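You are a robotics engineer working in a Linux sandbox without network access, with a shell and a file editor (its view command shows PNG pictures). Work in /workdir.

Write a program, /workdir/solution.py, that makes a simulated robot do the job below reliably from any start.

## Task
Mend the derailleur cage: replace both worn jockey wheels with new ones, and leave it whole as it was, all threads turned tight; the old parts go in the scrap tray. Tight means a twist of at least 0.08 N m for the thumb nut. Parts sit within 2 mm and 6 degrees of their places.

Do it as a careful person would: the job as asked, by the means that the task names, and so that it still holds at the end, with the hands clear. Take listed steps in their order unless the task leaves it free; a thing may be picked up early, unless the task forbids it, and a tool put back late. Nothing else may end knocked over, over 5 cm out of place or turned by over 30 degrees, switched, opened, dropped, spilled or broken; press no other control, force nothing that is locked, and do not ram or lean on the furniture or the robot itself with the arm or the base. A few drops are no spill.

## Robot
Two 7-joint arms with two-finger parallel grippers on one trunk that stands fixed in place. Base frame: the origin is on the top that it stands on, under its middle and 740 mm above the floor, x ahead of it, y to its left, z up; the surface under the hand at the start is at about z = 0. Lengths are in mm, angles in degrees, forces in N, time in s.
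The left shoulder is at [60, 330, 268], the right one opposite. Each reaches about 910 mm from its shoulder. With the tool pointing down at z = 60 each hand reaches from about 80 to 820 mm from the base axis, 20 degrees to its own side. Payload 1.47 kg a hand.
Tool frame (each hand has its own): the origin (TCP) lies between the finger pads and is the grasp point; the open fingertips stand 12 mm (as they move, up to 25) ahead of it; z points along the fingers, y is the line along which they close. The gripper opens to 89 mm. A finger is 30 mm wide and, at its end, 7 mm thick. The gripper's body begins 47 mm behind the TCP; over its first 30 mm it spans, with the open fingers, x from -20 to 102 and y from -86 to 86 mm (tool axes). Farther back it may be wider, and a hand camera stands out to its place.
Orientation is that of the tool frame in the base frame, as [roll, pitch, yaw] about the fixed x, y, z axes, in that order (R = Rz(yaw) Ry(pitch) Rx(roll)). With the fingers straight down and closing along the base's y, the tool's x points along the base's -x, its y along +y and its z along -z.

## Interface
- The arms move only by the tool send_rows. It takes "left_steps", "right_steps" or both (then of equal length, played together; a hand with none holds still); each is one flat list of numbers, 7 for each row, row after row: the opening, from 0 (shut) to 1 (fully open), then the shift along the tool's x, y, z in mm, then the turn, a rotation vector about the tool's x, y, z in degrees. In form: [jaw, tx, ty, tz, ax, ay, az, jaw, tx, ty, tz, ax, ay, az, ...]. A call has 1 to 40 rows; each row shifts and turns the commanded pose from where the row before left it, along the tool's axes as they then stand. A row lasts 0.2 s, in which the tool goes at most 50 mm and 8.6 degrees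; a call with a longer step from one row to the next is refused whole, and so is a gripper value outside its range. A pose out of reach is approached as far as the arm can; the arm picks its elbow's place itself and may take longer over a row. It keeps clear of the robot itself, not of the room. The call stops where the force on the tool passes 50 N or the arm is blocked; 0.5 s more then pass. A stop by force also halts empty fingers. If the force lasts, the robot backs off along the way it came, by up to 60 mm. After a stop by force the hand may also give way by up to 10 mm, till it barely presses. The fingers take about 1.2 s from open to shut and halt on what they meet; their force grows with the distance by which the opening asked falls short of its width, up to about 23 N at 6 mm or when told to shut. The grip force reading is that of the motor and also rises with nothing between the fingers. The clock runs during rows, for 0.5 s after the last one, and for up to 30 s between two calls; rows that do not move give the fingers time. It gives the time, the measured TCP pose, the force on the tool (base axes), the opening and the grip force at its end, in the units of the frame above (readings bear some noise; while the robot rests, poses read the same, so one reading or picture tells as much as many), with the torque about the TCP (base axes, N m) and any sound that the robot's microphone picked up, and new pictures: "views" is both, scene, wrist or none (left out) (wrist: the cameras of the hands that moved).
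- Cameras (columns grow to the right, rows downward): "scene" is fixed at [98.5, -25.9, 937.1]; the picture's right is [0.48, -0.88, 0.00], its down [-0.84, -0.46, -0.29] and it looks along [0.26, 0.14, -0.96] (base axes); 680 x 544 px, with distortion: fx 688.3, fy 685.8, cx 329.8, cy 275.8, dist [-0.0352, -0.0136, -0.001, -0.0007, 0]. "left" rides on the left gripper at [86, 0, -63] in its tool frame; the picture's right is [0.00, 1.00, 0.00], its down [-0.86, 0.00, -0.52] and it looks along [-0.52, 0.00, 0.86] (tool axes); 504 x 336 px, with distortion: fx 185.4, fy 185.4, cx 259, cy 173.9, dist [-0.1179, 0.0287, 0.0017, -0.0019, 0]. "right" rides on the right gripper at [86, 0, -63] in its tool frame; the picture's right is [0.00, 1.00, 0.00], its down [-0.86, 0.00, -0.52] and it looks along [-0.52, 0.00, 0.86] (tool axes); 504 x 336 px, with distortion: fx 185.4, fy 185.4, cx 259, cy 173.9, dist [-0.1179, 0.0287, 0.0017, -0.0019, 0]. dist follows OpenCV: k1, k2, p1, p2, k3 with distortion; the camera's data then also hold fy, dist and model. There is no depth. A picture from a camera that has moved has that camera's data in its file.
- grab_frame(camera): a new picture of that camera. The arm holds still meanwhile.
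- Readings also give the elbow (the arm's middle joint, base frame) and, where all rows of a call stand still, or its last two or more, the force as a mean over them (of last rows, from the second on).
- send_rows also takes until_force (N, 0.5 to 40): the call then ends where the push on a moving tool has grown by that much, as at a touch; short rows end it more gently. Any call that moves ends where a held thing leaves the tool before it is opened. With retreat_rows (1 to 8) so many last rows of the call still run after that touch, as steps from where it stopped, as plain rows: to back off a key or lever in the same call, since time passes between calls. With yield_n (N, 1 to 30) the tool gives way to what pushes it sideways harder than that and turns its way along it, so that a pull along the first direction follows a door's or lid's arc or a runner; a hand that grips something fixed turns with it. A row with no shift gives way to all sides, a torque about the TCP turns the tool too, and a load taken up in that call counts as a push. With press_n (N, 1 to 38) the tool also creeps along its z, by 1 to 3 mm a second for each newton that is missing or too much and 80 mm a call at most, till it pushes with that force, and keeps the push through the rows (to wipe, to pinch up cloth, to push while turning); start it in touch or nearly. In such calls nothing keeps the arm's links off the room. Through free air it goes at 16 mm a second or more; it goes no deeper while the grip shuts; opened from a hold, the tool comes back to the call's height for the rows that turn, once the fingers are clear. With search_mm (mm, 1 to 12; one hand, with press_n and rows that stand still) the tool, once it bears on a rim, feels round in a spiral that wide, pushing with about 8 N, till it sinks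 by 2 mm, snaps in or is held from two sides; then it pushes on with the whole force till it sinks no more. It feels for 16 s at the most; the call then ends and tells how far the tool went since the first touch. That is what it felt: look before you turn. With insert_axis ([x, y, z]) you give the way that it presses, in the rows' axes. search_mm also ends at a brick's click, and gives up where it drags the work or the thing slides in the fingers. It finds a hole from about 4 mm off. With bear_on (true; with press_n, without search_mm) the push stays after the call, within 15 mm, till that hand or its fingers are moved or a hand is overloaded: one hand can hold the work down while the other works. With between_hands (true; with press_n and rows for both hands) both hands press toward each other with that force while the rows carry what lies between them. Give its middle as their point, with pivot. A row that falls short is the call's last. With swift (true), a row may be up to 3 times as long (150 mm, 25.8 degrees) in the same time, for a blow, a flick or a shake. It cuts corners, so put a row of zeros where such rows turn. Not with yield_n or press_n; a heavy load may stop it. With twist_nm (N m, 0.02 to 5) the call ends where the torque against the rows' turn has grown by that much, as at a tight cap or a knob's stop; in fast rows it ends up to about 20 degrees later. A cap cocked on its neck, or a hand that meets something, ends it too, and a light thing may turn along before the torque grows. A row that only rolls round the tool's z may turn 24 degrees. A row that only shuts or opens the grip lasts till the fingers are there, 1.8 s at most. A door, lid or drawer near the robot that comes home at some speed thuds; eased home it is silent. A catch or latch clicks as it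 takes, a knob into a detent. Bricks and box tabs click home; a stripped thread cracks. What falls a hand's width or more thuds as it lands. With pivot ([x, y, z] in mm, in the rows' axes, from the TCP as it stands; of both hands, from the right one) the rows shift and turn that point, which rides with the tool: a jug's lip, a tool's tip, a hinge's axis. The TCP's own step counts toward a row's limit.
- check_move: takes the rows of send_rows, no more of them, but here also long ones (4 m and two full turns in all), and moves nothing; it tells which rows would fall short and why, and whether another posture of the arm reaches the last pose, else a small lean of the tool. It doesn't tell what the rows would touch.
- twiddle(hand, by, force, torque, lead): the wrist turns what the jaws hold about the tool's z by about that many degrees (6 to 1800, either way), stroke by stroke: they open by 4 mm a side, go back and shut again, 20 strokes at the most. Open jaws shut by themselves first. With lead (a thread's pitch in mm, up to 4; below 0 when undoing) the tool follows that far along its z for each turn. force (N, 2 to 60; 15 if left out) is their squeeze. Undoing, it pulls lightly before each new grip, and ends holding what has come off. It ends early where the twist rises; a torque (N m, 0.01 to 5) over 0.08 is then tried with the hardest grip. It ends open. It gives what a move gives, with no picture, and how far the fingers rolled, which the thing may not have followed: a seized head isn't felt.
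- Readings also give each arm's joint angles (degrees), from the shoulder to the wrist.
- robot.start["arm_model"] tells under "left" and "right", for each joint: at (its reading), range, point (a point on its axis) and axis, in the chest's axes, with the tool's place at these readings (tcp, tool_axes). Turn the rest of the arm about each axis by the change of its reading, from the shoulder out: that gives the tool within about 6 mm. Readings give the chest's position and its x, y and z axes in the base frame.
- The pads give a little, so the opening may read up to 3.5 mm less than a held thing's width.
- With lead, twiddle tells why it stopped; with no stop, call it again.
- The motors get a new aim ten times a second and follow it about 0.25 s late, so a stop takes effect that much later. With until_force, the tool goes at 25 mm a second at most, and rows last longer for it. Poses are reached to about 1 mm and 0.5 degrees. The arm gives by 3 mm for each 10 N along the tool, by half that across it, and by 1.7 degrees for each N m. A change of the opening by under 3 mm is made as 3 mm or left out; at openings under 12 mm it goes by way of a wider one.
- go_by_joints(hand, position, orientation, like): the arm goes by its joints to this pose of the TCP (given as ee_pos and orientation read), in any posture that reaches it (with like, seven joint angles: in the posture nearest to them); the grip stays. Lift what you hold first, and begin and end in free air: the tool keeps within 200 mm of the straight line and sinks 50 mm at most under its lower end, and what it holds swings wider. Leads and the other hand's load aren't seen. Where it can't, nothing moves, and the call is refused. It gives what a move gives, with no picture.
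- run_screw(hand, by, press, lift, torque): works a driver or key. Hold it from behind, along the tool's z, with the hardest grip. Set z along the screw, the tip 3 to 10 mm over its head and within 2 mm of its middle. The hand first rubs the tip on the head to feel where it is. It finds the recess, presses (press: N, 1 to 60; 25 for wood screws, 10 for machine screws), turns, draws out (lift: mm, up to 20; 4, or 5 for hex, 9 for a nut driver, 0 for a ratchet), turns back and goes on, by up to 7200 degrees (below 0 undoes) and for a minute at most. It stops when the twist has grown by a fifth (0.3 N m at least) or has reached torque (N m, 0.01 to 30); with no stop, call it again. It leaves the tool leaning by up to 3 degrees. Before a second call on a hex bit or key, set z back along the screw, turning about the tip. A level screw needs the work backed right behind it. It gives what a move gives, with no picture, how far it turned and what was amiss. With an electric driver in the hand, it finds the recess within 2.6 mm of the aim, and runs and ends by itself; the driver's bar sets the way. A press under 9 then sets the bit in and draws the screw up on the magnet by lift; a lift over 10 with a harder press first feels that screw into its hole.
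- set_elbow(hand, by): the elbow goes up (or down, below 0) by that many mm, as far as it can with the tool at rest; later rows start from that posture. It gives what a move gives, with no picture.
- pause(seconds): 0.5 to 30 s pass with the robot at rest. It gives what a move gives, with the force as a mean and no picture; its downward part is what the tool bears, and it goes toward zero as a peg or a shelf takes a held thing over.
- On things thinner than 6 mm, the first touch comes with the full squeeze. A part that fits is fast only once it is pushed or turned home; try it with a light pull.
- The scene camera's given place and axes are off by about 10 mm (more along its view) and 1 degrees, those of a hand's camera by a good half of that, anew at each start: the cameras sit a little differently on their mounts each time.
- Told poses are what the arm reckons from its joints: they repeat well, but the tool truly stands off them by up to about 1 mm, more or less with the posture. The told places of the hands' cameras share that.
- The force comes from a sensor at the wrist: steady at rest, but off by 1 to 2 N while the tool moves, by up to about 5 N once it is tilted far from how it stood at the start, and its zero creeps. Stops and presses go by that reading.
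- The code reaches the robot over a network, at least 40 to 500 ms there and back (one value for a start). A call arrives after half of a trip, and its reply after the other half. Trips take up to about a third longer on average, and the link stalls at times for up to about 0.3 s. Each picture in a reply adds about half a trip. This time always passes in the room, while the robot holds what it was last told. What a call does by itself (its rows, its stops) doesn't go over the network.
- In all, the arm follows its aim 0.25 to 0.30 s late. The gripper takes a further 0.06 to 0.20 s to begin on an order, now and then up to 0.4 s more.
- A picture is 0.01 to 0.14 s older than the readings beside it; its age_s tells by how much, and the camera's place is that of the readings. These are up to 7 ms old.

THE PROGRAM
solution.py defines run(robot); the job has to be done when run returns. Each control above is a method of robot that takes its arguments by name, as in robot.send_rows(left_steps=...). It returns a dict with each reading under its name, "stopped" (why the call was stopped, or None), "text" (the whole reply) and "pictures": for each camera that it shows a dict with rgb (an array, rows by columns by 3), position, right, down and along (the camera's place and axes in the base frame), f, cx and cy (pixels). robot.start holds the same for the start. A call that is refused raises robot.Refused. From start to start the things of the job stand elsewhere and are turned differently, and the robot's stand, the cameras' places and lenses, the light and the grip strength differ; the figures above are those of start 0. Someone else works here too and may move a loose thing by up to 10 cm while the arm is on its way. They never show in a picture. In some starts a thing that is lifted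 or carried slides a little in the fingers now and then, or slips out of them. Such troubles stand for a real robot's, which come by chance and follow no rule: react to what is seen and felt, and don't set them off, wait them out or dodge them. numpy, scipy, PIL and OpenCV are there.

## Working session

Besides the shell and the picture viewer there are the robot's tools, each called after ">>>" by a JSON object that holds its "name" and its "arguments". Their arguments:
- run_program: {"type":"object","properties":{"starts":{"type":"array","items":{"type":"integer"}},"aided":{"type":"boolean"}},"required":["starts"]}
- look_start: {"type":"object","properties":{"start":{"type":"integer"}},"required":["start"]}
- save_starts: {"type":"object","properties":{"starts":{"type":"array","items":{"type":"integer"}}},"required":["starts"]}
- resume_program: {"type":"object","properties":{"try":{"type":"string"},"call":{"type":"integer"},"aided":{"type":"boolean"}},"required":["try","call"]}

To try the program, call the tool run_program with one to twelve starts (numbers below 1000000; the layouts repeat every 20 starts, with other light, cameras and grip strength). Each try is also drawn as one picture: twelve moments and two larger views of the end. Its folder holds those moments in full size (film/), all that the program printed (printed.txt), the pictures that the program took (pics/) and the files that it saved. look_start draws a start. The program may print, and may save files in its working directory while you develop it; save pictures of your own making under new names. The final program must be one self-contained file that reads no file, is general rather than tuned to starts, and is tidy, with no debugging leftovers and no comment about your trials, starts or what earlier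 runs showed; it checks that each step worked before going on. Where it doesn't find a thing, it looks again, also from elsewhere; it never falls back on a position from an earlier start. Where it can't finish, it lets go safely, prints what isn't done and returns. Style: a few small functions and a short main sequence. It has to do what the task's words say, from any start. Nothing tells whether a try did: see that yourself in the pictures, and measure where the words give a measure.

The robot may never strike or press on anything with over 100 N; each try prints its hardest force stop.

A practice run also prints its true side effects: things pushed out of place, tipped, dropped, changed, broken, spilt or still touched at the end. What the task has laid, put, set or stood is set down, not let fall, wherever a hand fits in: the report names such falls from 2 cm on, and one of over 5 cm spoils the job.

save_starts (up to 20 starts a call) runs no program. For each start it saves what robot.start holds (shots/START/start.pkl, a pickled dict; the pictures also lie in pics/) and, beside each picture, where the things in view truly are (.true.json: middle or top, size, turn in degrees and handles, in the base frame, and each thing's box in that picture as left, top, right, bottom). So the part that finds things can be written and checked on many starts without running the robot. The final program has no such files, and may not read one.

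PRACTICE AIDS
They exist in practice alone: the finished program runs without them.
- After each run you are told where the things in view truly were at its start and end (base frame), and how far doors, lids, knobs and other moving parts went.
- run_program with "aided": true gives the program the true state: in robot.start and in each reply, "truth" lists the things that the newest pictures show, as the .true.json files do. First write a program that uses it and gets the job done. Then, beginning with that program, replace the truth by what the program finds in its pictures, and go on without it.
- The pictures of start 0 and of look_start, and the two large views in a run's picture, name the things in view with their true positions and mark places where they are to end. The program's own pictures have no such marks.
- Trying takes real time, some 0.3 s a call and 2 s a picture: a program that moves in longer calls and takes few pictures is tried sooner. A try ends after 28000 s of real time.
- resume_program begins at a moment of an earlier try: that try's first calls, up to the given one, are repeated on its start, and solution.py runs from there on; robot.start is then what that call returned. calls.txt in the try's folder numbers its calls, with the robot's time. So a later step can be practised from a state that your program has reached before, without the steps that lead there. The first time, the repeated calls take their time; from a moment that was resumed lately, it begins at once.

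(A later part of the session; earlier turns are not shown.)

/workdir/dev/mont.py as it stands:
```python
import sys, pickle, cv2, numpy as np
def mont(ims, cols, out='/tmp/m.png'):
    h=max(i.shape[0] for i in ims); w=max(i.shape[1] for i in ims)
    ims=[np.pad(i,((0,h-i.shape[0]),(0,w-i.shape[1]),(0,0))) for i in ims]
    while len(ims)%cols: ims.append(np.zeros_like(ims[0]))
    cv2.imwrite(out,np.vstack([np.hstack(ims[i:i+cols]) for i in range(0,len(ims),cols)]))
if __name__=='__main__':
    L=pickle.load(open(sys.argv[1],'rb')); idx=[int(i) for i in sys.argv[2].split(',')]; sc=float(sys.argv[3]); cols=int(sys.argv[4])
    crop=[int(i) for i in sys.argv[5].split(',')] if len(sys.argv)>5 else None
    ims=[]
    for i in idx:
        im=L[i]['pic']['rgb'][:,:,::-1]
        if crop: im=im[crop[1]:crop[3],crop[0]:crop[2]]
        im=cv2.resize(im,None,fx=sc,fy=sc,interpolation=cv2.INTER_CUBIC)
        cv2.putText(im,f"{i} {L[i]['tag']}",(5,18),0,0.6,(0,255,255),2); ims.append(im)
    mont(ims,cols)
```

```bash
cd /workdir; cat $(ls -d runs/* | tail -1)/printed.txt | grep -v "^left_\|^chest"
```

```text
go [330. 420. 330.] -> [329.9 419.9 329.7] ang [ 0.1 -0.  -0. ] F [-0.2 -0.1  0.2] M [ 0.02 -0.02  0.  ] w 88.7 None t 2.1
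go [410. 200. 100.] -> [410.3 200.5 100.2] ang [-0.   0.1 -0.1] F [0.2 0.4 0.6] M [-0.06  0.    0.  ] w 88.7 None t 4.3
go [410. 200. 100.] -> [409.7 199.9  99.9] ang [ 0.1  0.1 -0.1] F [ 0.  -0.1  0.1] M [0.02 0.   0.01] w 88.7 None t 5.2
go [410. 200. 100.] -> [409.8 199.9  99.9] ang [ 0.1  0.1 -0.1] F [ 0.  -0.1  0.1] M [0.02 0.01 0.01] w 88.7 None t 6.1
go [410. 200. 100.] -> [409.9 199.7  99.9] ang [-0.2 -0.4  0.4] F [ 0.  -0.1  0.1] M [0. 0. 0.] w 88.7 None t 7.0
raw [1, 0, 0, 0, 0, 0, 0] [410.1 199.6  99.8] [-179.8, -0.3, -179.6] [ 0.  -0.1  0.1] 88.7 None
raw [1, 0, 0, 0, 0, 0, 0] [410.1 199.6  99.9] [-179.8, -0.3, -179.6] [ 0.  -0.1  0.2] 88.7 None
raw [1, 0, 0, 0, 0, 0, 0] [410.1 199.6  99.8] [-179.8, -0.3, -179.6] [0.  0.  0.2] 88.7 None
raw [1, 0.2, 0, 0, 0, 0, 0] [410.1 199.6  99.8] [-179.8, -0.3, -179.6] [ 0.1 -0.1  0.2] 88.7 None
raw [1, 0.2, 0, 0, 0, 0, 0] [410.1 199.6  99.8] [-179.8, -0.3, -179.6] [ 0.  -0.1  0.2] 88.7 None
raw [1, 0.2, 0, 0, 0, 0, 0] [410.1 199.6  99.8] [-179.8, -0.3, -179.6] [-0.1 -0.1  0.1] 88.7 None
raw [1, 0.2, 0, 0, 0, 0, 0] [410.1 199.6  99.9] [-179.8, -0.3, -179.6] [ 0.  -0.1  0.1] 88.7 None
raw [1, 0, 0.2, 0, 0, 0, 0] [410.1 199.6  99.9] [-179.8, -0.3, -179.6] [-0.1 -0.1  0.2] 88.7 None
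raw [1, 0, 0.2, 0, 0, 0, 0] [410.1 199.6  99.9] [-179.8, -0.3, -179.6] [0.  0.  0.1] 88.7 None
raw [1, 0, 0.2, 0, 0, 0, 0] [409.5 200.7  99.5] [-179.8, -0.3, -179.6] [ 0.  -0.1  0.3] 88.7 None
raw [1, 0, 0.2, 0, 0, 0, 0] [409.6 200.6  99.5] [-179.8, -0.3, -179.6] [ 0.  -0.1  0.3] 88.7 None
raw [1, 0, 0, 0.2, 0, 0, 0] [409.6 200.6  99.5] [-179.8, -0.3, -179.6] [-0.1 -0.1  0.3] 88.7 None
raw [1, 0, 0, 0.2, 0, 0, 0] [409.6 200.6  99.5] [-179.8, -0.3, -179.6] [-0.1 -0.1  0.5] 88.7 None
raw [1, 0, 0, 0.2, 0, 0, 0] [409.6 200.6  99.5] [-179.8, -0.3, -179.6] [-0.1 -0.1  0.3] 88.7 None
raw [1, 0, 0, 20, 0, 0, 0] [410.1 200.5  79.9] [-179.9, -0.3, -179.6] [0.  0.  0.2] 88.7 None
raw [1, 0, 0, -20, 0, 0, 0] [409.2 200.3  98.3] [-179.8, -0.4, -179.6] [ 0.3 -0.3  0.3] 88.7 None
raw [1, 0, 0, 20, 0, 0, 0] [409.7 200.4  79.2] [-179.8, -0.3, -179.6] [ 0.1 -0.1  0.2] 88.7 None
raw [1, 0, 0, -20, 0, 0, 0] [409.4 200.3  99.5] [-179.8, -0.3, -179.6] [0.1 0.2 0.3] 88.7 None
raw [1, 0, 0, 20, 0, 0, 0] [409.  201.1  79.3] [-179.8, -0.3, -179.6] [0.1 0.1 0.2] 88.7 None
raw [1, 0, 0, -20, 0, 0, 0] [409.9 200.   99.2] [-179.8, -0.3, -179.6] [-0.1 -0.1  0.1] 88.7 None
raw [1, 0, 0, 20, 0, 0, 0] [409.4 200.1  79.2] [-179.8, -0.3, -179.6] [ 0.  -0.3  0.2] 88.7 None
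raw [1, 0, 0, -20, 0, 0, 0] [409.6 200.2  98.8] [-179.8, -0.3, -179.6] [-0.3 -0.1  0.1] 88.7 None
go [400.   0. 130.] -> [398.6  -0.2 130.5] ang [0.2 0.  0.1] F [ 0.2 -0.3  0.2] M [0.03 0.05 0.  ] w 88.7 None t 32.1
go [200. -10. 130.] -> [200.3  -9.3 130.3] ang [-0.2  0.   0. ] F [ 0.1 -0.2  0.3] M [0.02 0.02 0.  ] w 88.7 None t 34.0
go [160.  60. 100.] -> [160.1  61.3  99.6] ang [ 0.  -0.1 -0.1] F [0.  0.  0.2] M [0.01 0.   0.  ] w 88.7 None t 35.4
go [160.  60.  34.] -> [160.5  59.6  34.3] ang [-0.   0.1  0. ] F [ 0.2 -0.1  0.4] M [0.01 0.02 0.  ] w 88.7 None t 37.5
go [160.  60.   5.] -> [161.2  59.7  12.7] ang [0.1 0.  0. ] F [0.  0.  0.8] M [ 0.02 -0.01 -0.01] w 88.7 stopped in row 17 (right hand): the force on the tool changed by as much as was asked; the commanded pose now lies on the row's line, as far along as the tool got t 41.5
clock: 41.5
right_ee_pos: [161.2, 59.7, 12.7]
right_orientation: [179.9, 0.1, -180.0]
right_force: [0.0, 0.0, 0.8]
right_moment: [0.02, -0.01, -0.01]
right_width: 88.7
right_finger_force: 0.0
right_joint angles: [42.3, 15.5, 30.8, 142.6, -19.0, 25.1, -90.6]
right_elbow: [131.9, -228.2, 538.0]
right joints allow a turn about the tool's z of: [320.0, -120.0]
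stopped in row 17 (right hand): the force on the tool changed by as much as was asked; the commanded pose now lies on the row's line, as far along as the tool got
TOUCH 89 88.7 [161.2  59.7  12.7] [0.1 0.2 0.6]
go [160.  60.  34.] -> [159.7  59.6  33.6] ang [0.1 0.1 0. ] F [ 0.  -0.2  0.1] M [0.03 0.   0.  ] w 69.9 None t 44.5
go [160.  60.   5.] -> [159.5  60.2  19.2] ang [0. 0. 0.] F [-0.1  0.1  1. ] M [ 0.03 -0.02  0.  ] w 69.9 stopped in row 13 (right hand): the force on the tool changed by as much as was asked; the commanded pose now lies on the row's line, as far along as the tool got t 47.7
TOUCH 70 69.9 [159.5  60.1  19.2] [-0.3 -0.1  0.7]
go [160.  60.  34.] -> [159.5  59.8  34. ] ang [-0.  -0.  -0.1] F [ 0.1 -0.3  0.2] M [0.04 0.02 0.  ] w 56.0 None t 50.7
go [160.  60.   5.] -> [160.4  60.1  22.3] ang [0. 0. 0.] F [-0.1 -0.5  1.1] M [ 0.04 -0.02  0.  ] w 56.0 stopped in row 10 (right hand): the force on the tool changed by as much as was asked; the commanded pose now lies on the row's line, as far along as the tool got t 53.4
TOUCH 56 56.0 [160.4  60.1  22.3] [0.1 0.  0.6]
go [160.  60.  34.] -> [160.1  59.9  33.5] ang [-0.1 -0.2 -0.1] F [0.1 0.1 0. ] M [-0.01  0.02  0.  ] w 48.1 None t 56.4
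go [160.  60.   5.] -> [159.9  59.8  23.5] ang [-0.   0.1 -0. ] F [-0.1 -0.2  0.7] M [ 0.01 -0.03 -0.01] w 48.1 stopped in row 9 (right hand): the force on the tool changed by as much as was asked; the commanded pose now lies on the row's line, as far along as the tool got t 58.9
TOUCH 48 48.1 [159.9  59.8  23.5] [ 0.  -0.1  0.6]
go [160.  60.  34.] -> [159.8  59.5  33.5] ang [-0.1 -0.1 -0.1] F [ 0.  -0.1  0.1] M [ 0.02  0.   -0.01] w 30.0 None t 61.9
go [160.  60.   5.] -> [159.6  59.9  25.4] ang [0. 0. 0.] F [ 0.1 -0.2  0.7] M [0.01 0.01 0.  ] w 30.0 stopped in row 8 (right hand): the force on the tool changed by as much as was asked; the commanded pose now lies on the row's line, as far along as the tool got t 64.2
TOUCH 30 30.0 [159.6  59.9  25.4] [ 0.1 -0.1  0.7]
go [160.  60.  34.] -> [160.4  60.3  33.9] ang [-0.1 -0.1 -0.1] F [ 0.2 -0.4  0.1] M [0.07 0.03 0.  ] w 23.9 None t 67.2
go [160.  60.   5.] -> [159.9  60.6  25.6] ang [-0.   0.   0.1] F [ 0.  -0.3  1. ] M [0. 0. 0.] w 23.9 stopped in row 9 (right hand): the force on the tool changed by as much as was asked; the commanded pose now lies on the row's line, as far along as the tool got t 69.5
TOUCH 24 23.9 [159.9  60.5  25.6] [-0.1 -0.1  0.8]
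go [160.  60.  34.] -> [160.7  59.3  33.3] ang [0.1 0.3 0.4] F [ 0.  -0.3  0.2] M [ 0.05  0.01 -0.01] w 18.1 None t 72.5
go [160.  60.   5.] -> [160.4  59.7  25.8] ang [0. 0. 0.] F [ 0.1 -0.1  0.9] M [0.   0.01 0.  ] w 18.1 stopped in row 8 (right hand): the force on the tool changed by as much as was asked; the commanded pose now lies on the row's line, as far along as the tool got t 74.8
TOUCH 18 18.1 [160.4  59.7  25.8] [-0.2 -0.2  0.5]
go [160.  60.  34.] -> [160.1  60.3  33.6] ang [-0.1 -0.2 -0.1] F [ 0.  -0.1  0.2] M [0.01 0.01 0.  ] w 8.0 None t 77.7
go [160.  60.   5.] -> [159.8  60.1  25.8] ang [0. 0. 0.] F [ 0.  -0.2  0.5] M [0.05 0.02 0.  ] w 8.0 stopped in row 8 (right hand): the force on the tool changed by as much as was asked; the commanded pose now lies on the row's line, as far along as the tool got t 80.0
TOUCH 8 8.0 [159.9  60.1  25.8] [ 0.1 -0.2  0.4]
go [160.  60.  34.] -> [159.7  59.7  33.1] ang [ 0.1  0.2 -0.2] F [ 0.3 -0.2  0.2] M [0.04 0.05 0.  ] w 0.0 None t 83.0
go [160.  60.   5.] -> [159.2  59.7  24.9] ang [0. 0. 0.] F [ 0.3 -0.4  0.6] M [0.04 0.02 0.  ] w 0.0 stopped in row 8 (right hand): the force on the tool changed by as much as was asked; the commanded pose now lies on the row's line, as far along as the tool got t 85.2
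TOUCH 0 0.0 [159.1  59.7  24.9] [ 0.2 -0.1  0.5]
go [160.  60. 130.] -> [160.7  59.9 130. ] ang [0.2 0.1 0.1] F [ 0.4 -0.3  0.6] M [ 0.05  0.07 -0.01] w 0.0 None t 87.6
go [330.  75. 130.] -> [331.6  74.9 129.2] ang [-0.2 -0.3 -0.1] F [0.1 0.2 0.2] M [-0.02  0.02  0.01] w 30.0 None t 89.4
go [330.  75.  82.] -> [328.6  75.   82.3] ang [-0.1 -0.  -0.1] F [-0.1  0.   0.5] M [ 0.   -0.02  0.  ] w 30.0 None t 90.5
go [330.  75.  82.] -> [330.5  74.5  82. ] ang [-0.1 -0.  -0.1] F [0.1 0.2 0.2] M [-0.04  0.02  0.  ] w 30.0 None t 91.4
go [330.5  74.5  82. ] -> [330.4  75.   82.1] ang [-0.   0.   0.5] F [0.2 0.4 0.4] M [-0.01  0.03  0.  ] w 17.7 None t 93.4
go [330.4  75.   82.1] -> [330.4  75.   82. ] ang [0. 0. 0.] F [0.2 0.1 0.2] M [-0.02  0.02  0.  ] w 29.6 None t 95.3
go [330.  75.  82.] -> [331.1  75.5  82.4] ang [-0.1  0.2 -0.4] F [0.1 0.  0.2] M [-0.01  0.02  0.  ] w 29.6 None t 98.5
go [330.  75.  82.] -> [329.9  75.2  81. ] ang [-0.1  0.2  0.1] F [ 0.2 -0.1  0.2] M [0.02 0.03 0.  ] w 29.6 None t 99.5
go [329.9  75.2  81. ] -> [330.5  74.4  81.2] ang [-0.1 -0.1 -0.2] F [ 2.7 -0.6  0.1] M [ 0.01 -0.03  0.  ] w 18.1 None t 101.5
go [330.5  74.4  81.2] -> [329.3  75.   81. ] ang [ 0.2 -0.2  0.3] F [0.2 0.1 0.3] M [-0.01  0.03  0.  ] w 30.0 None t 103.4
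go [330.  75.  82.] -> [330.2  74.6  82.4] ang [-0.  -0.1  0.1] F [0.3 0.  0.2] M [ 0.    0.05 -0.01] w 30.0 None t 106.5
go [330.  75.  82.] -> [330.2  74.7  82.5] ang [ 0.  -0.1 -0.3] F [0.2 0.  0.2] M [0.   0.03 0.  ] w 30.0 None t 107.3
clock: 183.5
right_ee_pos: [330.6, 75.2, 83.4]
right_orientation: [180.0, 0.4, -110.2]
right_force: [0.3, 0.1, 0.1]
right_mean force: [0.37, 0.04, 0.07]
right_moment: [-0.02, 0.06, -0.01]
right_width: 27.2
right_finger_force: 0.1
right_joint angles: [-5.2, 33.5, 65.5, 121.6, -40.5, 50.4, -165.3]
right_elbow: [244.0, -298.9, 500.1]
fingers rolled: -970.0
strokes: 7
[{'name': 'thumb nut', 'centre': [330.0, 145.0, 59.0], 'size': [18.0, 18.0, 10.0], 'yaw': -90.0, 'tilt': 0, 'foot_top_z': [54.0, 64.0]}, {'name': 'thumb nut', 'centre': [330.0, 75.0, 61.0], 'size': [18.0, 18.0, 10.0], 'yaw': 77.0, 'tilt': 0, 'foot_top_z': [56.0, 66.0]}]
clock: 258.5
right_ee_pos: [330.8, 75.2, 84.6]
right_orientation: [179.8, 0.5, -109.6]
right_force: [0.2, -0.1, -0.1]
right_mean force: [0.12, -0.13, -0.02]
right_moment: [0.03, 0.03, 0.0]
right_width: 27.9
right_finger_force: 0.2
right_joint angles: [-2.1, 29.6, 61.5, 122.1, -35.3, 48.0, -169.4]
right_elbow: [227.9, -290.0, 509.9]
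fingers rolled: -900.0
strokes: 6
[{'name': 'thumb nut', 'centre': [330.0, 145.0, 59.0], 'size': [18.0, 18.0, 10.0], 'yaw': -90.0, 'tilt': 0, 'foot_top_z': [54.0, 64.0]}, {'name': 'thumb nut', 'centre': [330.0, 75.0, 63.0], 'size': [18.0, 18.0, 10.0], 'yaw': -101.0, 'tilt': 0, 'foot_top_z': [58.0, 68.0]}]
clock: 302.8
right_ee_pos: [330.6, 75.0, 90.7]
right_orientation: [179.8, 0.1, -109.8]
right_force: [0.5, -0.1, 0.1]
right_moment: [0.02, 0.08, 0.0]
right_width: 17.7
right_finger_force: 22.9
right_joint angles: [-1.5, 28.1, 61.0, 121.8, -33.0, 48.6, -170.7]
right_elbow: [221.9, -288.1, 514.0]
fingers rolled: -540.0
strokes: 4
stopped: it has come off its thread and is still held
[{'name': 'thumb nut', 'centre': [330.0, 145.0, 59.0], 'size': [18.0, 18.0, 10.0], 'yaw': -90.0, 'tilt': 0, 'foot_top_z': [54.0, 64.0]}, {'name': 'thumb nut', 'centre': [330.0, 75.0, 70.0], 'size': [18.0, 18.0, 10.0], 'yaw': 79.0, 'tilt': 1, 'foot_top_z': [65.0, 75.0]}]
```

```bash
cd /workdir; cat > dev/lib1.py <<'EOF'
import numpy as np, pickle, time, os
from scipy.spatial.transform import Rotation as Rot
np.set_printoptions(precision=2, suppress=True, linewidth=160)

def down(yaw=0., lean=0.):
    return (Rot.from_euler('z', yaw, degrees=True) * Rot.from_euler('y', 180 + lean, degrees=True)).as_matrix()
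def tip(w):
    return float(np.interp(w, [0, 8, 18, 24, 30, 48, 56, 70, 89], [25.3, 25.6, 25.7, 25.6, 25.4, 23.5, 22.3, 19.2, 12.7]))

class Arm:
    def __init__(s, robot, side):
        s.robot, s.side = robot, side
        s.take(robot.start); s.jaw = min(1., s.width / 89.)
        if s.grip > 5: s.jaw = 0
        s.sync(); s.log = []
    def sync(s): s.cpos, s.cR = s.pos.copy(), s.R.copy()
    def take(s, r):
        s.r = r
        s.pos = np.array(r[s.side + '_ee_pos'], float)
        s.R = Rot.from_euler('xyz', r[s.side + '_orientation'], degrees=True).as_matrix()
        s.force = np.array(r.get(s.side + '_mean force', r[s.side + '_force'])); s.moment = np.array(r[s.side + '_moment'])
        s.width = r[s.side + '_width']; s.grip = r[s.side + '_finger_force']
        return r
    def rows(s, pos, R, jaw, step=40., turn=8.):
        rv = Rot.from_matrix(s.cR.T @ R).as_rotvec()
        if np.hypot(rv[0], rv[1]) < .02: turn = 20
        n = int(max(1, np.ceil(np.linalg.norm(pos - s.cpos) / step), np.ceil(np.degrees(np.linalg.norm(rv)) / turn)))
        out = []
        for i in range(n):
            Ri = s.cR @ Rot.from_rotvec(rv * i / n).as_matrix()
            out += [jaw, *(Ri.T @ (pos - s.cpos) / n), *np.degrees(rv / n)]
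        return [float(v) for v in out]
    def show(s, tag, r):
        extra = [l for l in r['text'].split('\n') if not l.startswith(('left_', 'right_', 'chest', 'clock', 'right joints', 'left joints'))]
        print(tag, '->', s.pos, 'ang', np.degrees(Rot.from_matrix(s.R.T @ s.cR).as_rotvec()), 'F', s.force, 'M', s.moment, 'w', s.width, s.grip, 't', r['clock'], [e[:130] for e in extra])
    def go(s, pos=None, R=None, w=None, step=40., still=0, **kw):
        pos = s.cpos if pos is None else np.array(pos, float)
        R = s.cR if R is None else R
        if w is not None: s.jaw = w / 89.
        p0 = s.cpos.copy()
        rows = s.rows(pos, R, s.jaw, step) + [s.jaw, 0, 0, 0, 0, 0, 0] * still
        r = s.take(s.robot.send_rows(**{s.side + '_steps': rows}, **kw))
        s.cpos, s.cR = pos.copy(), R
        if 'press_n' in kw: s.cpos = s.pos.copy()
        elif r['stopped']:
            d = pos - p0
            if np.linalg.norm(d) > 1e-6:
                d /= np.linalg.norm(d); s.cpos = p0 + d * (d @ (s.pos - p0))
        elif np.linalg.norm(pos - p0) > 2 and np.linalg.norm(s.force) < 1.5:
            s.cpos = s.cpos + 0.2 * (s.pos - s.cpos)
            s.cR = s.cR @ Rot.from_rotvec(0.2 * Rot.from_matrix(s.cR.T @ s.R).as_rotvec()).as_matrix()
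        s.show('go %s' % pos, r)
        return r
    def up(s, z, **kw): return s.go([s.cpos[0], s.cpos[1], z], **kw)
    def touch(s, z, f=3, step=1.5): return s.up(z, step=step, until_force=f)
    def jaws(s, w, still=2): return s.go(w=w, still=still)
    def twiddle(s, **kw):
        r = s.take(s.robot.twiddle(hand=s.side, **kw)); s.sync(); s.jaw = 0 if s.grip > 5 else s.width / 89; s.show('twiddle', r); return r
    def snap(s, tag, cam=None, show=()):
        r = s.robot.grab_frame(camera=cam or s.side)
        s.log.append(dict(tag=tag, pic=r['pictures'][cam or s.side], pos=s.pos.copy(), R=s.R.copy(), width=s.width, truth=r.get('truth')))
        for t in r.get('truth') or []:
            if any(k in t['name'] for k in show): print('   TRUE', t)
        s.save()
        return r
    def save(s, name='log.pkl'):
        pickle.dump(s.log, open(name, 'wb'))
EOF
cat dev/lib1.py > solution.py; cat >> solution.py <<'EOF'

def run(robot):
    a = Arm(robot, 'right'); b = Arm(robot, 'left')
    b.go([300, 450, 330])
    c = np.array([330., 110., 0])
    for k, dy in enumerate([-35, 35]):
        p = c + [0, dy, 0]
        a.go(p + [0,0,130], down(-45), w=30)
        a.go(p + [0,0,82], still=1)
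        for i in range(4):
            r = a.twiddle(by=-1800, force=30, lead=-0.8)
            if a.width < 20: break
        a.up(125); a.go(R=down(0)); a.snap('nut held', show=['nut'])
        q = c + [-10 + 40 * k, -105, 0]
        a.go(q + [0,0,125]); a.up(45); a.touch(20); a.snap('nut down', show=['nut']); a.jaws(30); a.up(125); a.snap('nut left', show=['nut'])
    a.go(c + [50, 0, 100], down(0, 25), w=89); a.snap('no nuts')
    a.go(c + [0,0,130], down(-90), w=34)
    a.up(75.5, still=1); a.snap('plate'); a.jaws(0); a.snap('plate grip')
    a.up(90, step=3); a.snap('plate lifted', show=['plate', 'wash', 'cap']); a.up(125)
    q = c + [100, -90, 0]
    a.go(q + [0,0,125]); a.up(50); a.touch(20); a.snap('plate down', show=['plate']); a.jaws(34); a.up(125); a.snap('plate left', show=['plate'])
    a.go(c + [50, 0, 110], down(0), w=89)
    a.go(c + [50, 0, 85], down(0, 25), w=89); a.snap('no plate', show=[''])
    a.go(c + [0, 0, 90], down(0)); a.snap('no plate')
    a.go(c + [-55, 0, 90]); a.go(c + [-55, 0, 50]); a.snap('side')
    a.up(130)
EOF
```

```text
(no output)
```

>>> {"name": "run_program", "arguments": {"starts": [0], "aided": true}}

```text
start 0: the program crashed; ended at 207 s after 17 calls; force stops 0; side effects: none; picture: runs/004_start0/film.png
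truly, at the start (base frame, mm): new jockey wheel middle [238.0, 155.0, 15.0], turned -90.0 degrees; new jockey wheel middle [238.0, 70.0, 15.0], turned -90.0 degrees; cage plate middle [330.0, 110.0, 52.0], turned -90.0 degrees; thumb nut middle [330.0, 145.0, 59.0], turned -90.0 degrees; thumb nut middle [330.0, 75.0, 59.0], turned -90.0 degrees; worn jockey wheel middle [330.0, 145.0, 44.0], turned -90.0 degrees; worn jockey wheel middle [330.0, 75.0, 44.0], turned -90.0 degrees; scrap tray top [295.0, -118.0, 3.0], turned -90.0 degrees; leaflet middle [621.0, 37.0, 133.0], turned -93.0 degrees; scrap tray middle [295.0, -118.0, 11.0], turned -90.0 degrees; lamp lens middle [405.0, -275.0, 15.0], turned -90.0 degrees; side lens middle [310.0, -235.0, 15.0], turned -90.0 degrees; sixteen-tooth cog middle [168.0, 510.0, 21.0], turned -90.0 degrees; side lens middle [310.0, -285.0, 15.0], turned -90.0 degrees
truly, at the end (base frame, mm): new jockey wheel middle [238.0, 155.0, 15.0], turned -90.0 degrees; new jockey wheel middle [238.0, 70.0, 15.0], turned -90.0 degrees; cage plate middle [330.0, 110.0, 52.0], turned -90.0 degrees; thumb nut middle [330.0, 145.0, 59.0], turned -90.0 degrees; thumb nut middle [320.0, 5.0, 9.0], turned -108.0 degrees; worn jockey wheel middle [330.0, 145.0, 44.0], turned -90.0 degrees; worn jockey wheel middle [330.0, 75.0, 44.0], turned -90.0 degrees; scrap tray top [295.0, -118.0, 3.0], turned -90.0 degrees; scrap tray middle [295.0, -118.0, 11.0], turned -90.0 degrees; side lens middle [310.0, -235.0, 15.0], turned -90.0 degrees; leaflet middle [621.0, 37.0, 133.0], turned -93.0 degrees; side lens middle [310.0, -285.0, 15.0], turned -90.0 degrees; lamp lens middle [405.0, -275.0, 15.0], turned -90.0 degrees; circuit board middle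 [222.0, -282.0, 18.0], turned -90.0 degrees; sixteen-tooth cog middle [168.0, 510.0, 21.0], turned -90.0 degrees; seventeen-tooth cog middle [235.0, 612.0, 21.0], turned -90.0 degrees
1] M [-0.03  0.06  0.  ] w 17.7 23.4 t 198.0 []
   TRUE {'name': 'thumb nut', 'centre': [330.0, 145.0, 59.0], 'size': [18.0, 18.0, 10.0], 'yaw': -90.0, 'tilt': 0, 'foot_top_z': [54.0, 64.0]}
   TRUE {'name': 'thumb nut', 'centre': [329.0, 74.0, 103.0], 'size': [18.0, 18.0, 10.0], 'yaw': -107.0, 'tilt': 1, 'foot_top_z': [98.0, 109.0]}
go [320.   5. 125.] -> [320.1   4.8 124.6] ang [ 0.   -0.    0.16] F [ 0.3 -0.3 -0.1] M [0.03 0.06 0.  ] w 17.7 22.4 t 199.3 []
go [320.02   4.96  45.  ] -> [319.5   5.1  45.1] ang [-0.08 -0.08 -0.03] F [ 0.  -0.1  0.2] M [ 0.03 -0.01  0.  ] w 17.7 22.5 t 200.3 []
go [319.92   4.99  20.  ] -> [320.5   5.1  31.3] ang [ 0.02 -0.08  0.07] F [0.4 0.  0.2] M [0.03 0.05 0.01] w 17.7 22.9 t 203.2 ["stopped in row 11 (right hand): the force on the tool changed by as much as was asked; the commanded pose now lies on the row's li"]
   TRUE {'name': 'thumb nut', 'centre': [330.0, 145.0, 59.0], 'size': [18.0, 18.0, 10.0], 'yaw': -90.0, 'tilt': 0, 'foot_top_z': [54.0, 64.0]}
   TRUE {'name': 'thumb nut', 'centre': [320.0, 5.0, 9.0], 'size': [18.0, 18.0, 10.0], 'yaw': -108.0, 'tilt': 1, 'foot_top_z': [4.0, 15.0]}
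go [319.92   4.99  31.3 ] -> [320.5   5.1  31.2] ang [ 0.02 -0.08  0.07] F [ 0.4  -0.11  0.01] M [0.01 0.07 0.  ] w 30.0 0.1 t 205.1 []
go [319.92   4.99 125.  ] -> [320.3   5.2 124.8] ang [ 0.02 -0.06 -0.03] F [ 0.2  0.  -0.1] M [-0.01  0.04  0.  ] w 30.0 0.1 t 206.4 []
   TRUE {'name': 'thumb nut', 'centre': [330.0, 145.0, 59.0], 'size': [18.0, 18.0, 10.0], 'yaw': -90.0, 'tilt': 0, 'foot_top_z': [54.0, 64.0]}
   TRUE {'name': 'thumb nut', 'centre': [320.0, 5.0, 9.0], 'size': [18.0, 18.0, 10.0], 'yaw': -108.0, 'tilt': 0, 'foot_top_z': [4.0, 14.0]}
Traceback (most recent call last):
  File "solution.py", line 75, in run
    a.go(p + [0,0,130], down(-45), w=30)
    ~~~~^^^^^^^^^^^^^^^^^^^^^^^^^^^^^^^^
  File "solution.py", line 42, in go
    r = s.take(s.robot.send_rows(**{s.side + '_steps': rows}, **kw))
               ~~~~~~~~~~~~~~~~~^^^^^^^^^^^^^^^^^^^^^^^^^^^^^^^^^^^
Refused: row 1 steps farther than a row can; nothing moved
```

```bash
cd /workdir; D=$(ls -d runs/* | tail -1); cat $D/printed.txt | grep -v "lens\|leaflet\|cog" | cut -c1-260; python3 dev/mont.py $D/log.pkl 0,1,2,6,8,9,11,12,13,14 1.2 3
```

```text
go [300. 450. 330.] -> [301.2 449.6 330.5] ang [0. 0. 0.] F [0.  0.  0.1] M [0. 0. 0.] w 88.7 0.0 t 2.3 []
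go [330.  75. 130.] -> [329.1  74.7 129.2] ang [-0.16  0.16 -0.08] F [0.1 0.  0.2] M [0.01 0.02 0.  ] w 30.4 0.1 t 4.5 []
go [330.  75.  82.] -> [329.4  75.2  81.5] ang [-0.05  0.13  0.02] F [0.1 0.  0.3] M [0.   0.01 0.  ] w 30.4 0.0 t 5.8 []
twiddle -> [330.5  76.1  83.9] ang [0. 0. 0.] F [ 0.07 -0.27  0.21] M [ 0.04  0.02 -0.01] w 27.9 0.1 t 78.0 ['fingers rolled: -841.0', 'strokes: 7']
twiddle -> [330.6  75.   85.3] ang [0. 0. 0.] F [ 0.27 -0.15  0.38] M [ 0.02  0.05 -0.01] w 27.9 0.0 t 151.6 ['fingers rolled: -890.0', 'strokes: 6']
twiddle -> [330.   74.   91.1] ang [0. 0. 0.] F [ 0.3 -0.4  0.1] M [0.06 0.04 0.  ] w 17.7 23.3 t 195.7 ['fingers rolled: -540.0', 'strokes: 4', 'stopped: it has come off its thread and is still held']
go [330.  74. 125.] -> [329.6  73.3 124.8] ang [-0.08 -0.    0.  ] F [ 0.5 -0.3  0. ] M [0.04 0.09 0.  ] w 17.7 23.0 t 196.5 []
go [329.92  73.86 124.96] -> [329.3  74.2 125.4] ang [-0.1  0.1  0.3] F [0.4 0.2 0.1] M [-0.03  0.06  0.  ] w 17.7 23.4 t 198.0 []
   TRUE {'name': 'thumb nut', 'centre': [330.0, 145.0, 59.0], 'size': [18.0, 18.0, 10.0], 'yaw': -90.0, 'tilt': 0, 'foot_top_z': [54.0, 64.0]}
   TRUE {'name': 'thumb nut', 'centre': [329.0, 74.0, 103.0], 'size': [18.0, 18.0, 10.0], 'yaw': -107.0, 'tilt': 1, 'foot_top_z': [98.0, 109.0]}
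go [320.   5. 125.] -> [320.1   4.8 124.6] ang [ 0.   -0.    0.16] F [ 0.3 -0.3 -0.1] M [0.03 0.06 0.  ] w 17.7 22.4 t 199.3 []
go [320.02   4.96  45.  ] -> [319.5   5.1  45.1] ang [-0.08 -0.08 -0.03] F [ 0.  -0.1  0.2] M [ 0.03 -0.01  0.  ] w 17.7 22.5 t 200.3 []
go [319.92   4.99  20.  ] -> [320.5   5.1  31.3] ang [ 0.02 -0.08  0.07] F [0.4 0.  0.2] M [0.03 0.05 0.01] w 17.7 22.9 t 203.2 ["stopped in row 11 (right hand): the force on the tool changed by as much as was asked; the commanded pose now lies on the row's li
   TRUE {'name': 'thumb nut', 'centre': [330.0, 145.0, 59.0], 'size': [18.0, 18.0, 10.0], 'yaw': -90.0, 'tilt': 0, 'foot_top_z': [54.0, 64.0]}
   TRUE {'name': 'thumb nut', 'centre': [320.0, 5.0, 9.0], 'size': [18.0, 18.0, 10.0], 'yaw': -108.0, 'tilt': 1, 'foot_top_z': [4.0, 15.0]}
go [319.92   4.99  31.3 ] -> [320.5   5.1  31.2] ang [ 0.02 -0.08  0.07] F [ 0.4  -0.11  0.01] M [0.01 0.07 0.  ] w 30.0 0.1 t 205.1 []
go [319.92   4.99 125.  ] -> [320.3   5.2 124.8] ang [ 0.02 -0.06 -0.03] F [ 0.2  0.  -0.1] M [-0.01  0.04  0.  ] w 30.0 0.1 t 206.4 []
   TRUE {'name': 'thumb nut', 'centre': [330.0, 145.0, 59.0], 'size': [18.0, 18.0, 10.0], 'yaw': -90.0, 'tilt': 0, 'foot_top_z': [54.0, 64.0]}
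   TRUE {'name': 'thumb nut', 'centre': [320.0, 5.0, 9.0], 'size': [18.0, 18.0, 10.0], 'yaw': -108.0, 'tilt': 0, 'foot_top_z': [4.0, 14.0]}
Traceback (most recent call last):
  File "solution.py", line 75, in run
    a.go(p + [0,0,130], down(-45), w=30)
    ~~~~^^^^^^^^^^^^^^^^^^^^^^^^^^^^^^^^
  File "solution.py", line 42, in go
    r = s.take(s.robot.send_rows(**{s.side + '_steps': rows}, **kw))
               ~~~~~~~~~~~~~~~~~^^^^^^^^^^^^^^^^^^^^^^^^^^^^^^^^^^^
Refused: row 1 steps farther than a row can; nothing moved
Traceback (most recent call last):
  File "/workdir/dev/mont.py", line 12, in <module>
    im=L[i]['pic']['rgb'][:,:,::-1]
       ~^^^
IndexError: list index out of range
```

View /tmp/m.png

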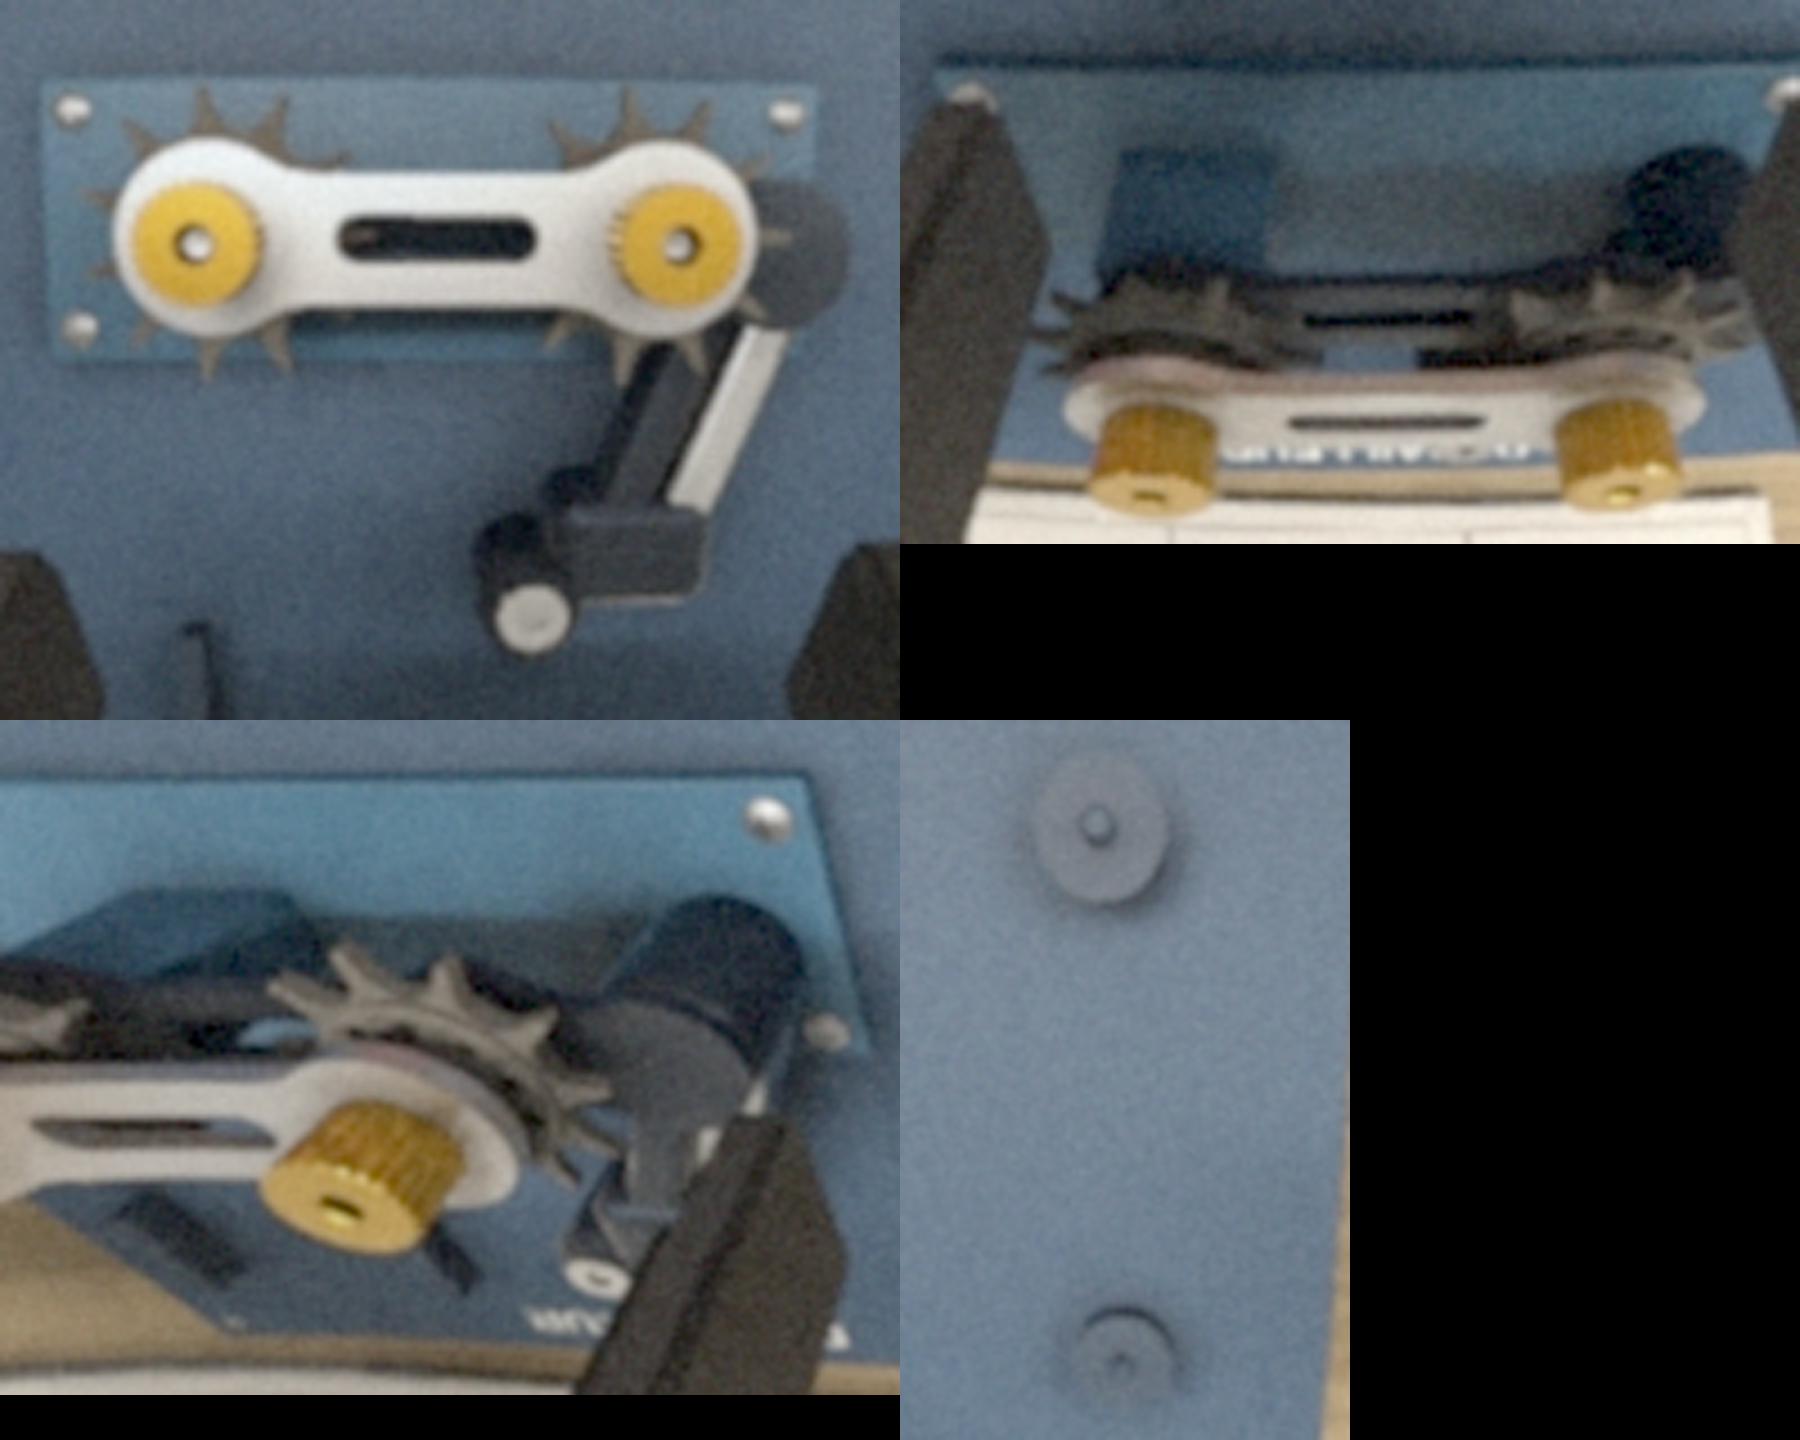

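```bash
cd /workdir; sed -i 's/        if np.hypot(rv\[0\], rv\[1\]) < .02: turn = 20\n//; /turn = 20$/d' dev/lib1.py; python3 - <<'EOF'
s=open('solution.py').read()
body=s[s.index('def run(robot)'):]
body=body.replace("    b.go([300, 450, 330])\n","").replace("for k, dy in enumerate([-35, 35]):","for k, dy in [(1, 35)]:")
open('solution.py','w').write(open('dev/lib1.py').read()+'\n'+body)
EOF
sed -i 's/\[e\[:130\] for e in extra\]/[e[:70] if e.startswith("stopped in row") else e[:200] for e in extra]/; s/print(.   TRUE., t)/print("   TRUE", t["name"], t.get("centre"), t["size"], t["yaw"], t.get("tilt"), t.get("foot_top_z"))/' dev/lib1.py solution.py
```

```text
(no output)
```

>>> {"name": "resume_program", "arguments": {"try": "004_start0", "call": 17, "aided": true}}

```text
refused: call: 1 to 16 in that try
```

```bash
cd /workdir; D=$(ls -d runs/* | tail -1); echo $D; cat $D/printed.txt | grep -v "lens\|leaflet\|cog" | cut -c1-230 | tail -42; python3 dev/mont.py $D/log.pkl 0,1,5,6,7,9,10,11 1.0 3
```

```text
runs/004_start0
go [300. 450. 330.] -> [301.2 449.6 330.5] ang [0. 0. 0.] F [0.  0.  0.1] M [0. 0. 0.] w 88.7 0.0 t 2.3 []
go [330.  75. 130.] -> [329.1  74.7 129.2] ang [-0.16  0.16 -0.08] F [0.1 0.  0.2] M [0.01 0.02 0.  ] w 30.4 0.1 t 4.5 []
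go [330.  75.  82.] -> [329.4  75.2  81.5] ang [-0.05  0.13  0.02] F [0.1 0.  0.3] M [0.   0.01 0.  ] w 30.4 0.0 t 5.8 []
twiddle -> [330.5  76.1  83.9] ang [0. 0. 0.] F [ 0.07 -0.27  0.21] M [ 0.04  0.02 -0.01] w 27.9 0.1 t 78.0 ['fingers rolled: -841.0', 'strokes: 7']
twiddle -> [330.6  75.   85.3] ang [0. 0. 0.] F [ 0.27 -0.15  0.38] M [ 0.02  0.05 -0.01] w 27.9 0.0 t 151.6 ['fingers rolled: -890.0', 'strokes: 6']
twiddle -> [330.   74.   91.1] ang [0. 0. 0.] F [ 0.3 -0.4  0.1] M [0.06 0.04 0.  ] w 17.7 23.3 t 195.7 ['fingers rolled: -540.0', 'strokes: 4', 'stopped: it has come off its thread and is still held']
go [330.  74. 125.] -> [329.6  73.3 124.8] ang [-0.08 -0.    0.  ] F [ 0.5 -0.3  0. ] M [0.04 0.09 0.  ] w 17.7 23.0 t 196.5 []
go [329.92  73.86 124.96] -> [329.3  74.2 125.4] ang [-0.1  0.1  0.3] F [0.4 0.2 0.1] M [-0.03  0.06  0.  ] w 17.7 23.4 t 198.0 []
   TRUE {'name': 'thumb nut', 'centre': [330.0, 145.0, 59.0], 'size': [18.0, 18.0, 10.0], 'yaw': -90.0, 'tilt': 0, 'foot_top_z': [54.0, 64.0]}
   TRUE {'name': 'thumb nut', 'centre': [329.0, 74.0, 103.0], 'size': [18.0, 18.0, 10.0], 'yaw': -107.0, 'tilt': 1, 'foot_top_z': [98.0, 109.0]}
go [320.   5. 125.] -> [320.1   4.8 124.6] ang [ 0.   -0.    0.16] F [ 0.3 -0.3 -0.1] M [0.03 0.06 0.  ] w 17.7 22.4 t 199.3 []
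go [320.02   4.96  45.  ] -> [319.5   5.1  45.1] ang [-0.08 -0.08 -0.03] F [ 0.  -0.1  0.2] M [ 0.03 -0.01  0.  ] w 17.7 22.5 t 200.3 []
go [319.92   4.99  20.  ] -> [320.5   5.1  31.3] ang [ 0.02 -0.08  0.07] F [0.4 0.  0.2] M [0.03 0.05 0.01] w 17.7 22.9 t 203.2 ["stopped in row 11 (right hand): the force on the tool changed by as much as was asked; the commanded
   TRUE {'name': 'thumb nut', 'centre': [330.0, 145.0, 59.0], 'size': [18.0, 18.0, 10.0], 'yaw': -90.0, 'tilt': 0, 'foot_top_z': [54.0, 64.0]}
   TRUE {'name': 'thumb nut', 'centre': [320.0, 5.0, 9.0], 'size': [18.0, 18.0, 10.0], 'yaw': -108.0, 'tilt': 1, 'foot_top_z': [4.0, 15.0]}
go [319.92   4.99  31.3 ] -> [320.5   5.1  31.2] ang [ 0.02 -0.08  0.07] F [ 0.4  -0.11  0.01] M [0.01 0.07 0.  ] w 30.0 0.1 t 205.1 []
go [319.92   4.99 125.  ] -> [320.3   5.2 124.8] ang [ 0.02 -0.06 -0.03] F [ 0.2  0.  -0.1] M [-0.01  0.04  0.  ] w 30.0 0.1 t 206.4 []
   TRUE {'name': 'thumb nut', 'centre': [330.0, 145.0, 59.0], 'size': [18.0, 18.0, 10.0], 'yaw': -90.0, 'tilt': 0, 'foot_top_z': [54.0, 64.0]}
   TRUE {'name': 'thumb nut', 'centre': [320.0, 5.0, 9.0], 'size': [18.0, 18.0, 10.0], 'yaw': -108.0, 'tilt': 0, 'foot_top_z': [4.0, 14.0]}
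Traceback (most recent call last):
  File "solution.py", line 75, in run
    a.go(p + [0,0,130], down(-45), w=30)
    ~~~~^^^^^^^^^^^^^^^^^^^^^^^^^^^^^^^^
  File "solution.py", line 42, in go
    r = s.take(s.robot.send_rows(**{s.side + '_steps': rows}, **kw))
               ~~~~~~~~~~~~~~~~~^^^^^^^^^^^^^^^^^^^^^^^^^^^^^^^^^^^
Refused: row 1 steps farther than a row can; nothing moved
Traceback (most recent call last):
  File "/workdir/dev/mont.py", line 12, in <module>
    im=L[i]['pic']['rgb'][:,:,::-1]
       ~^^^
IndexError: list index out of range
```

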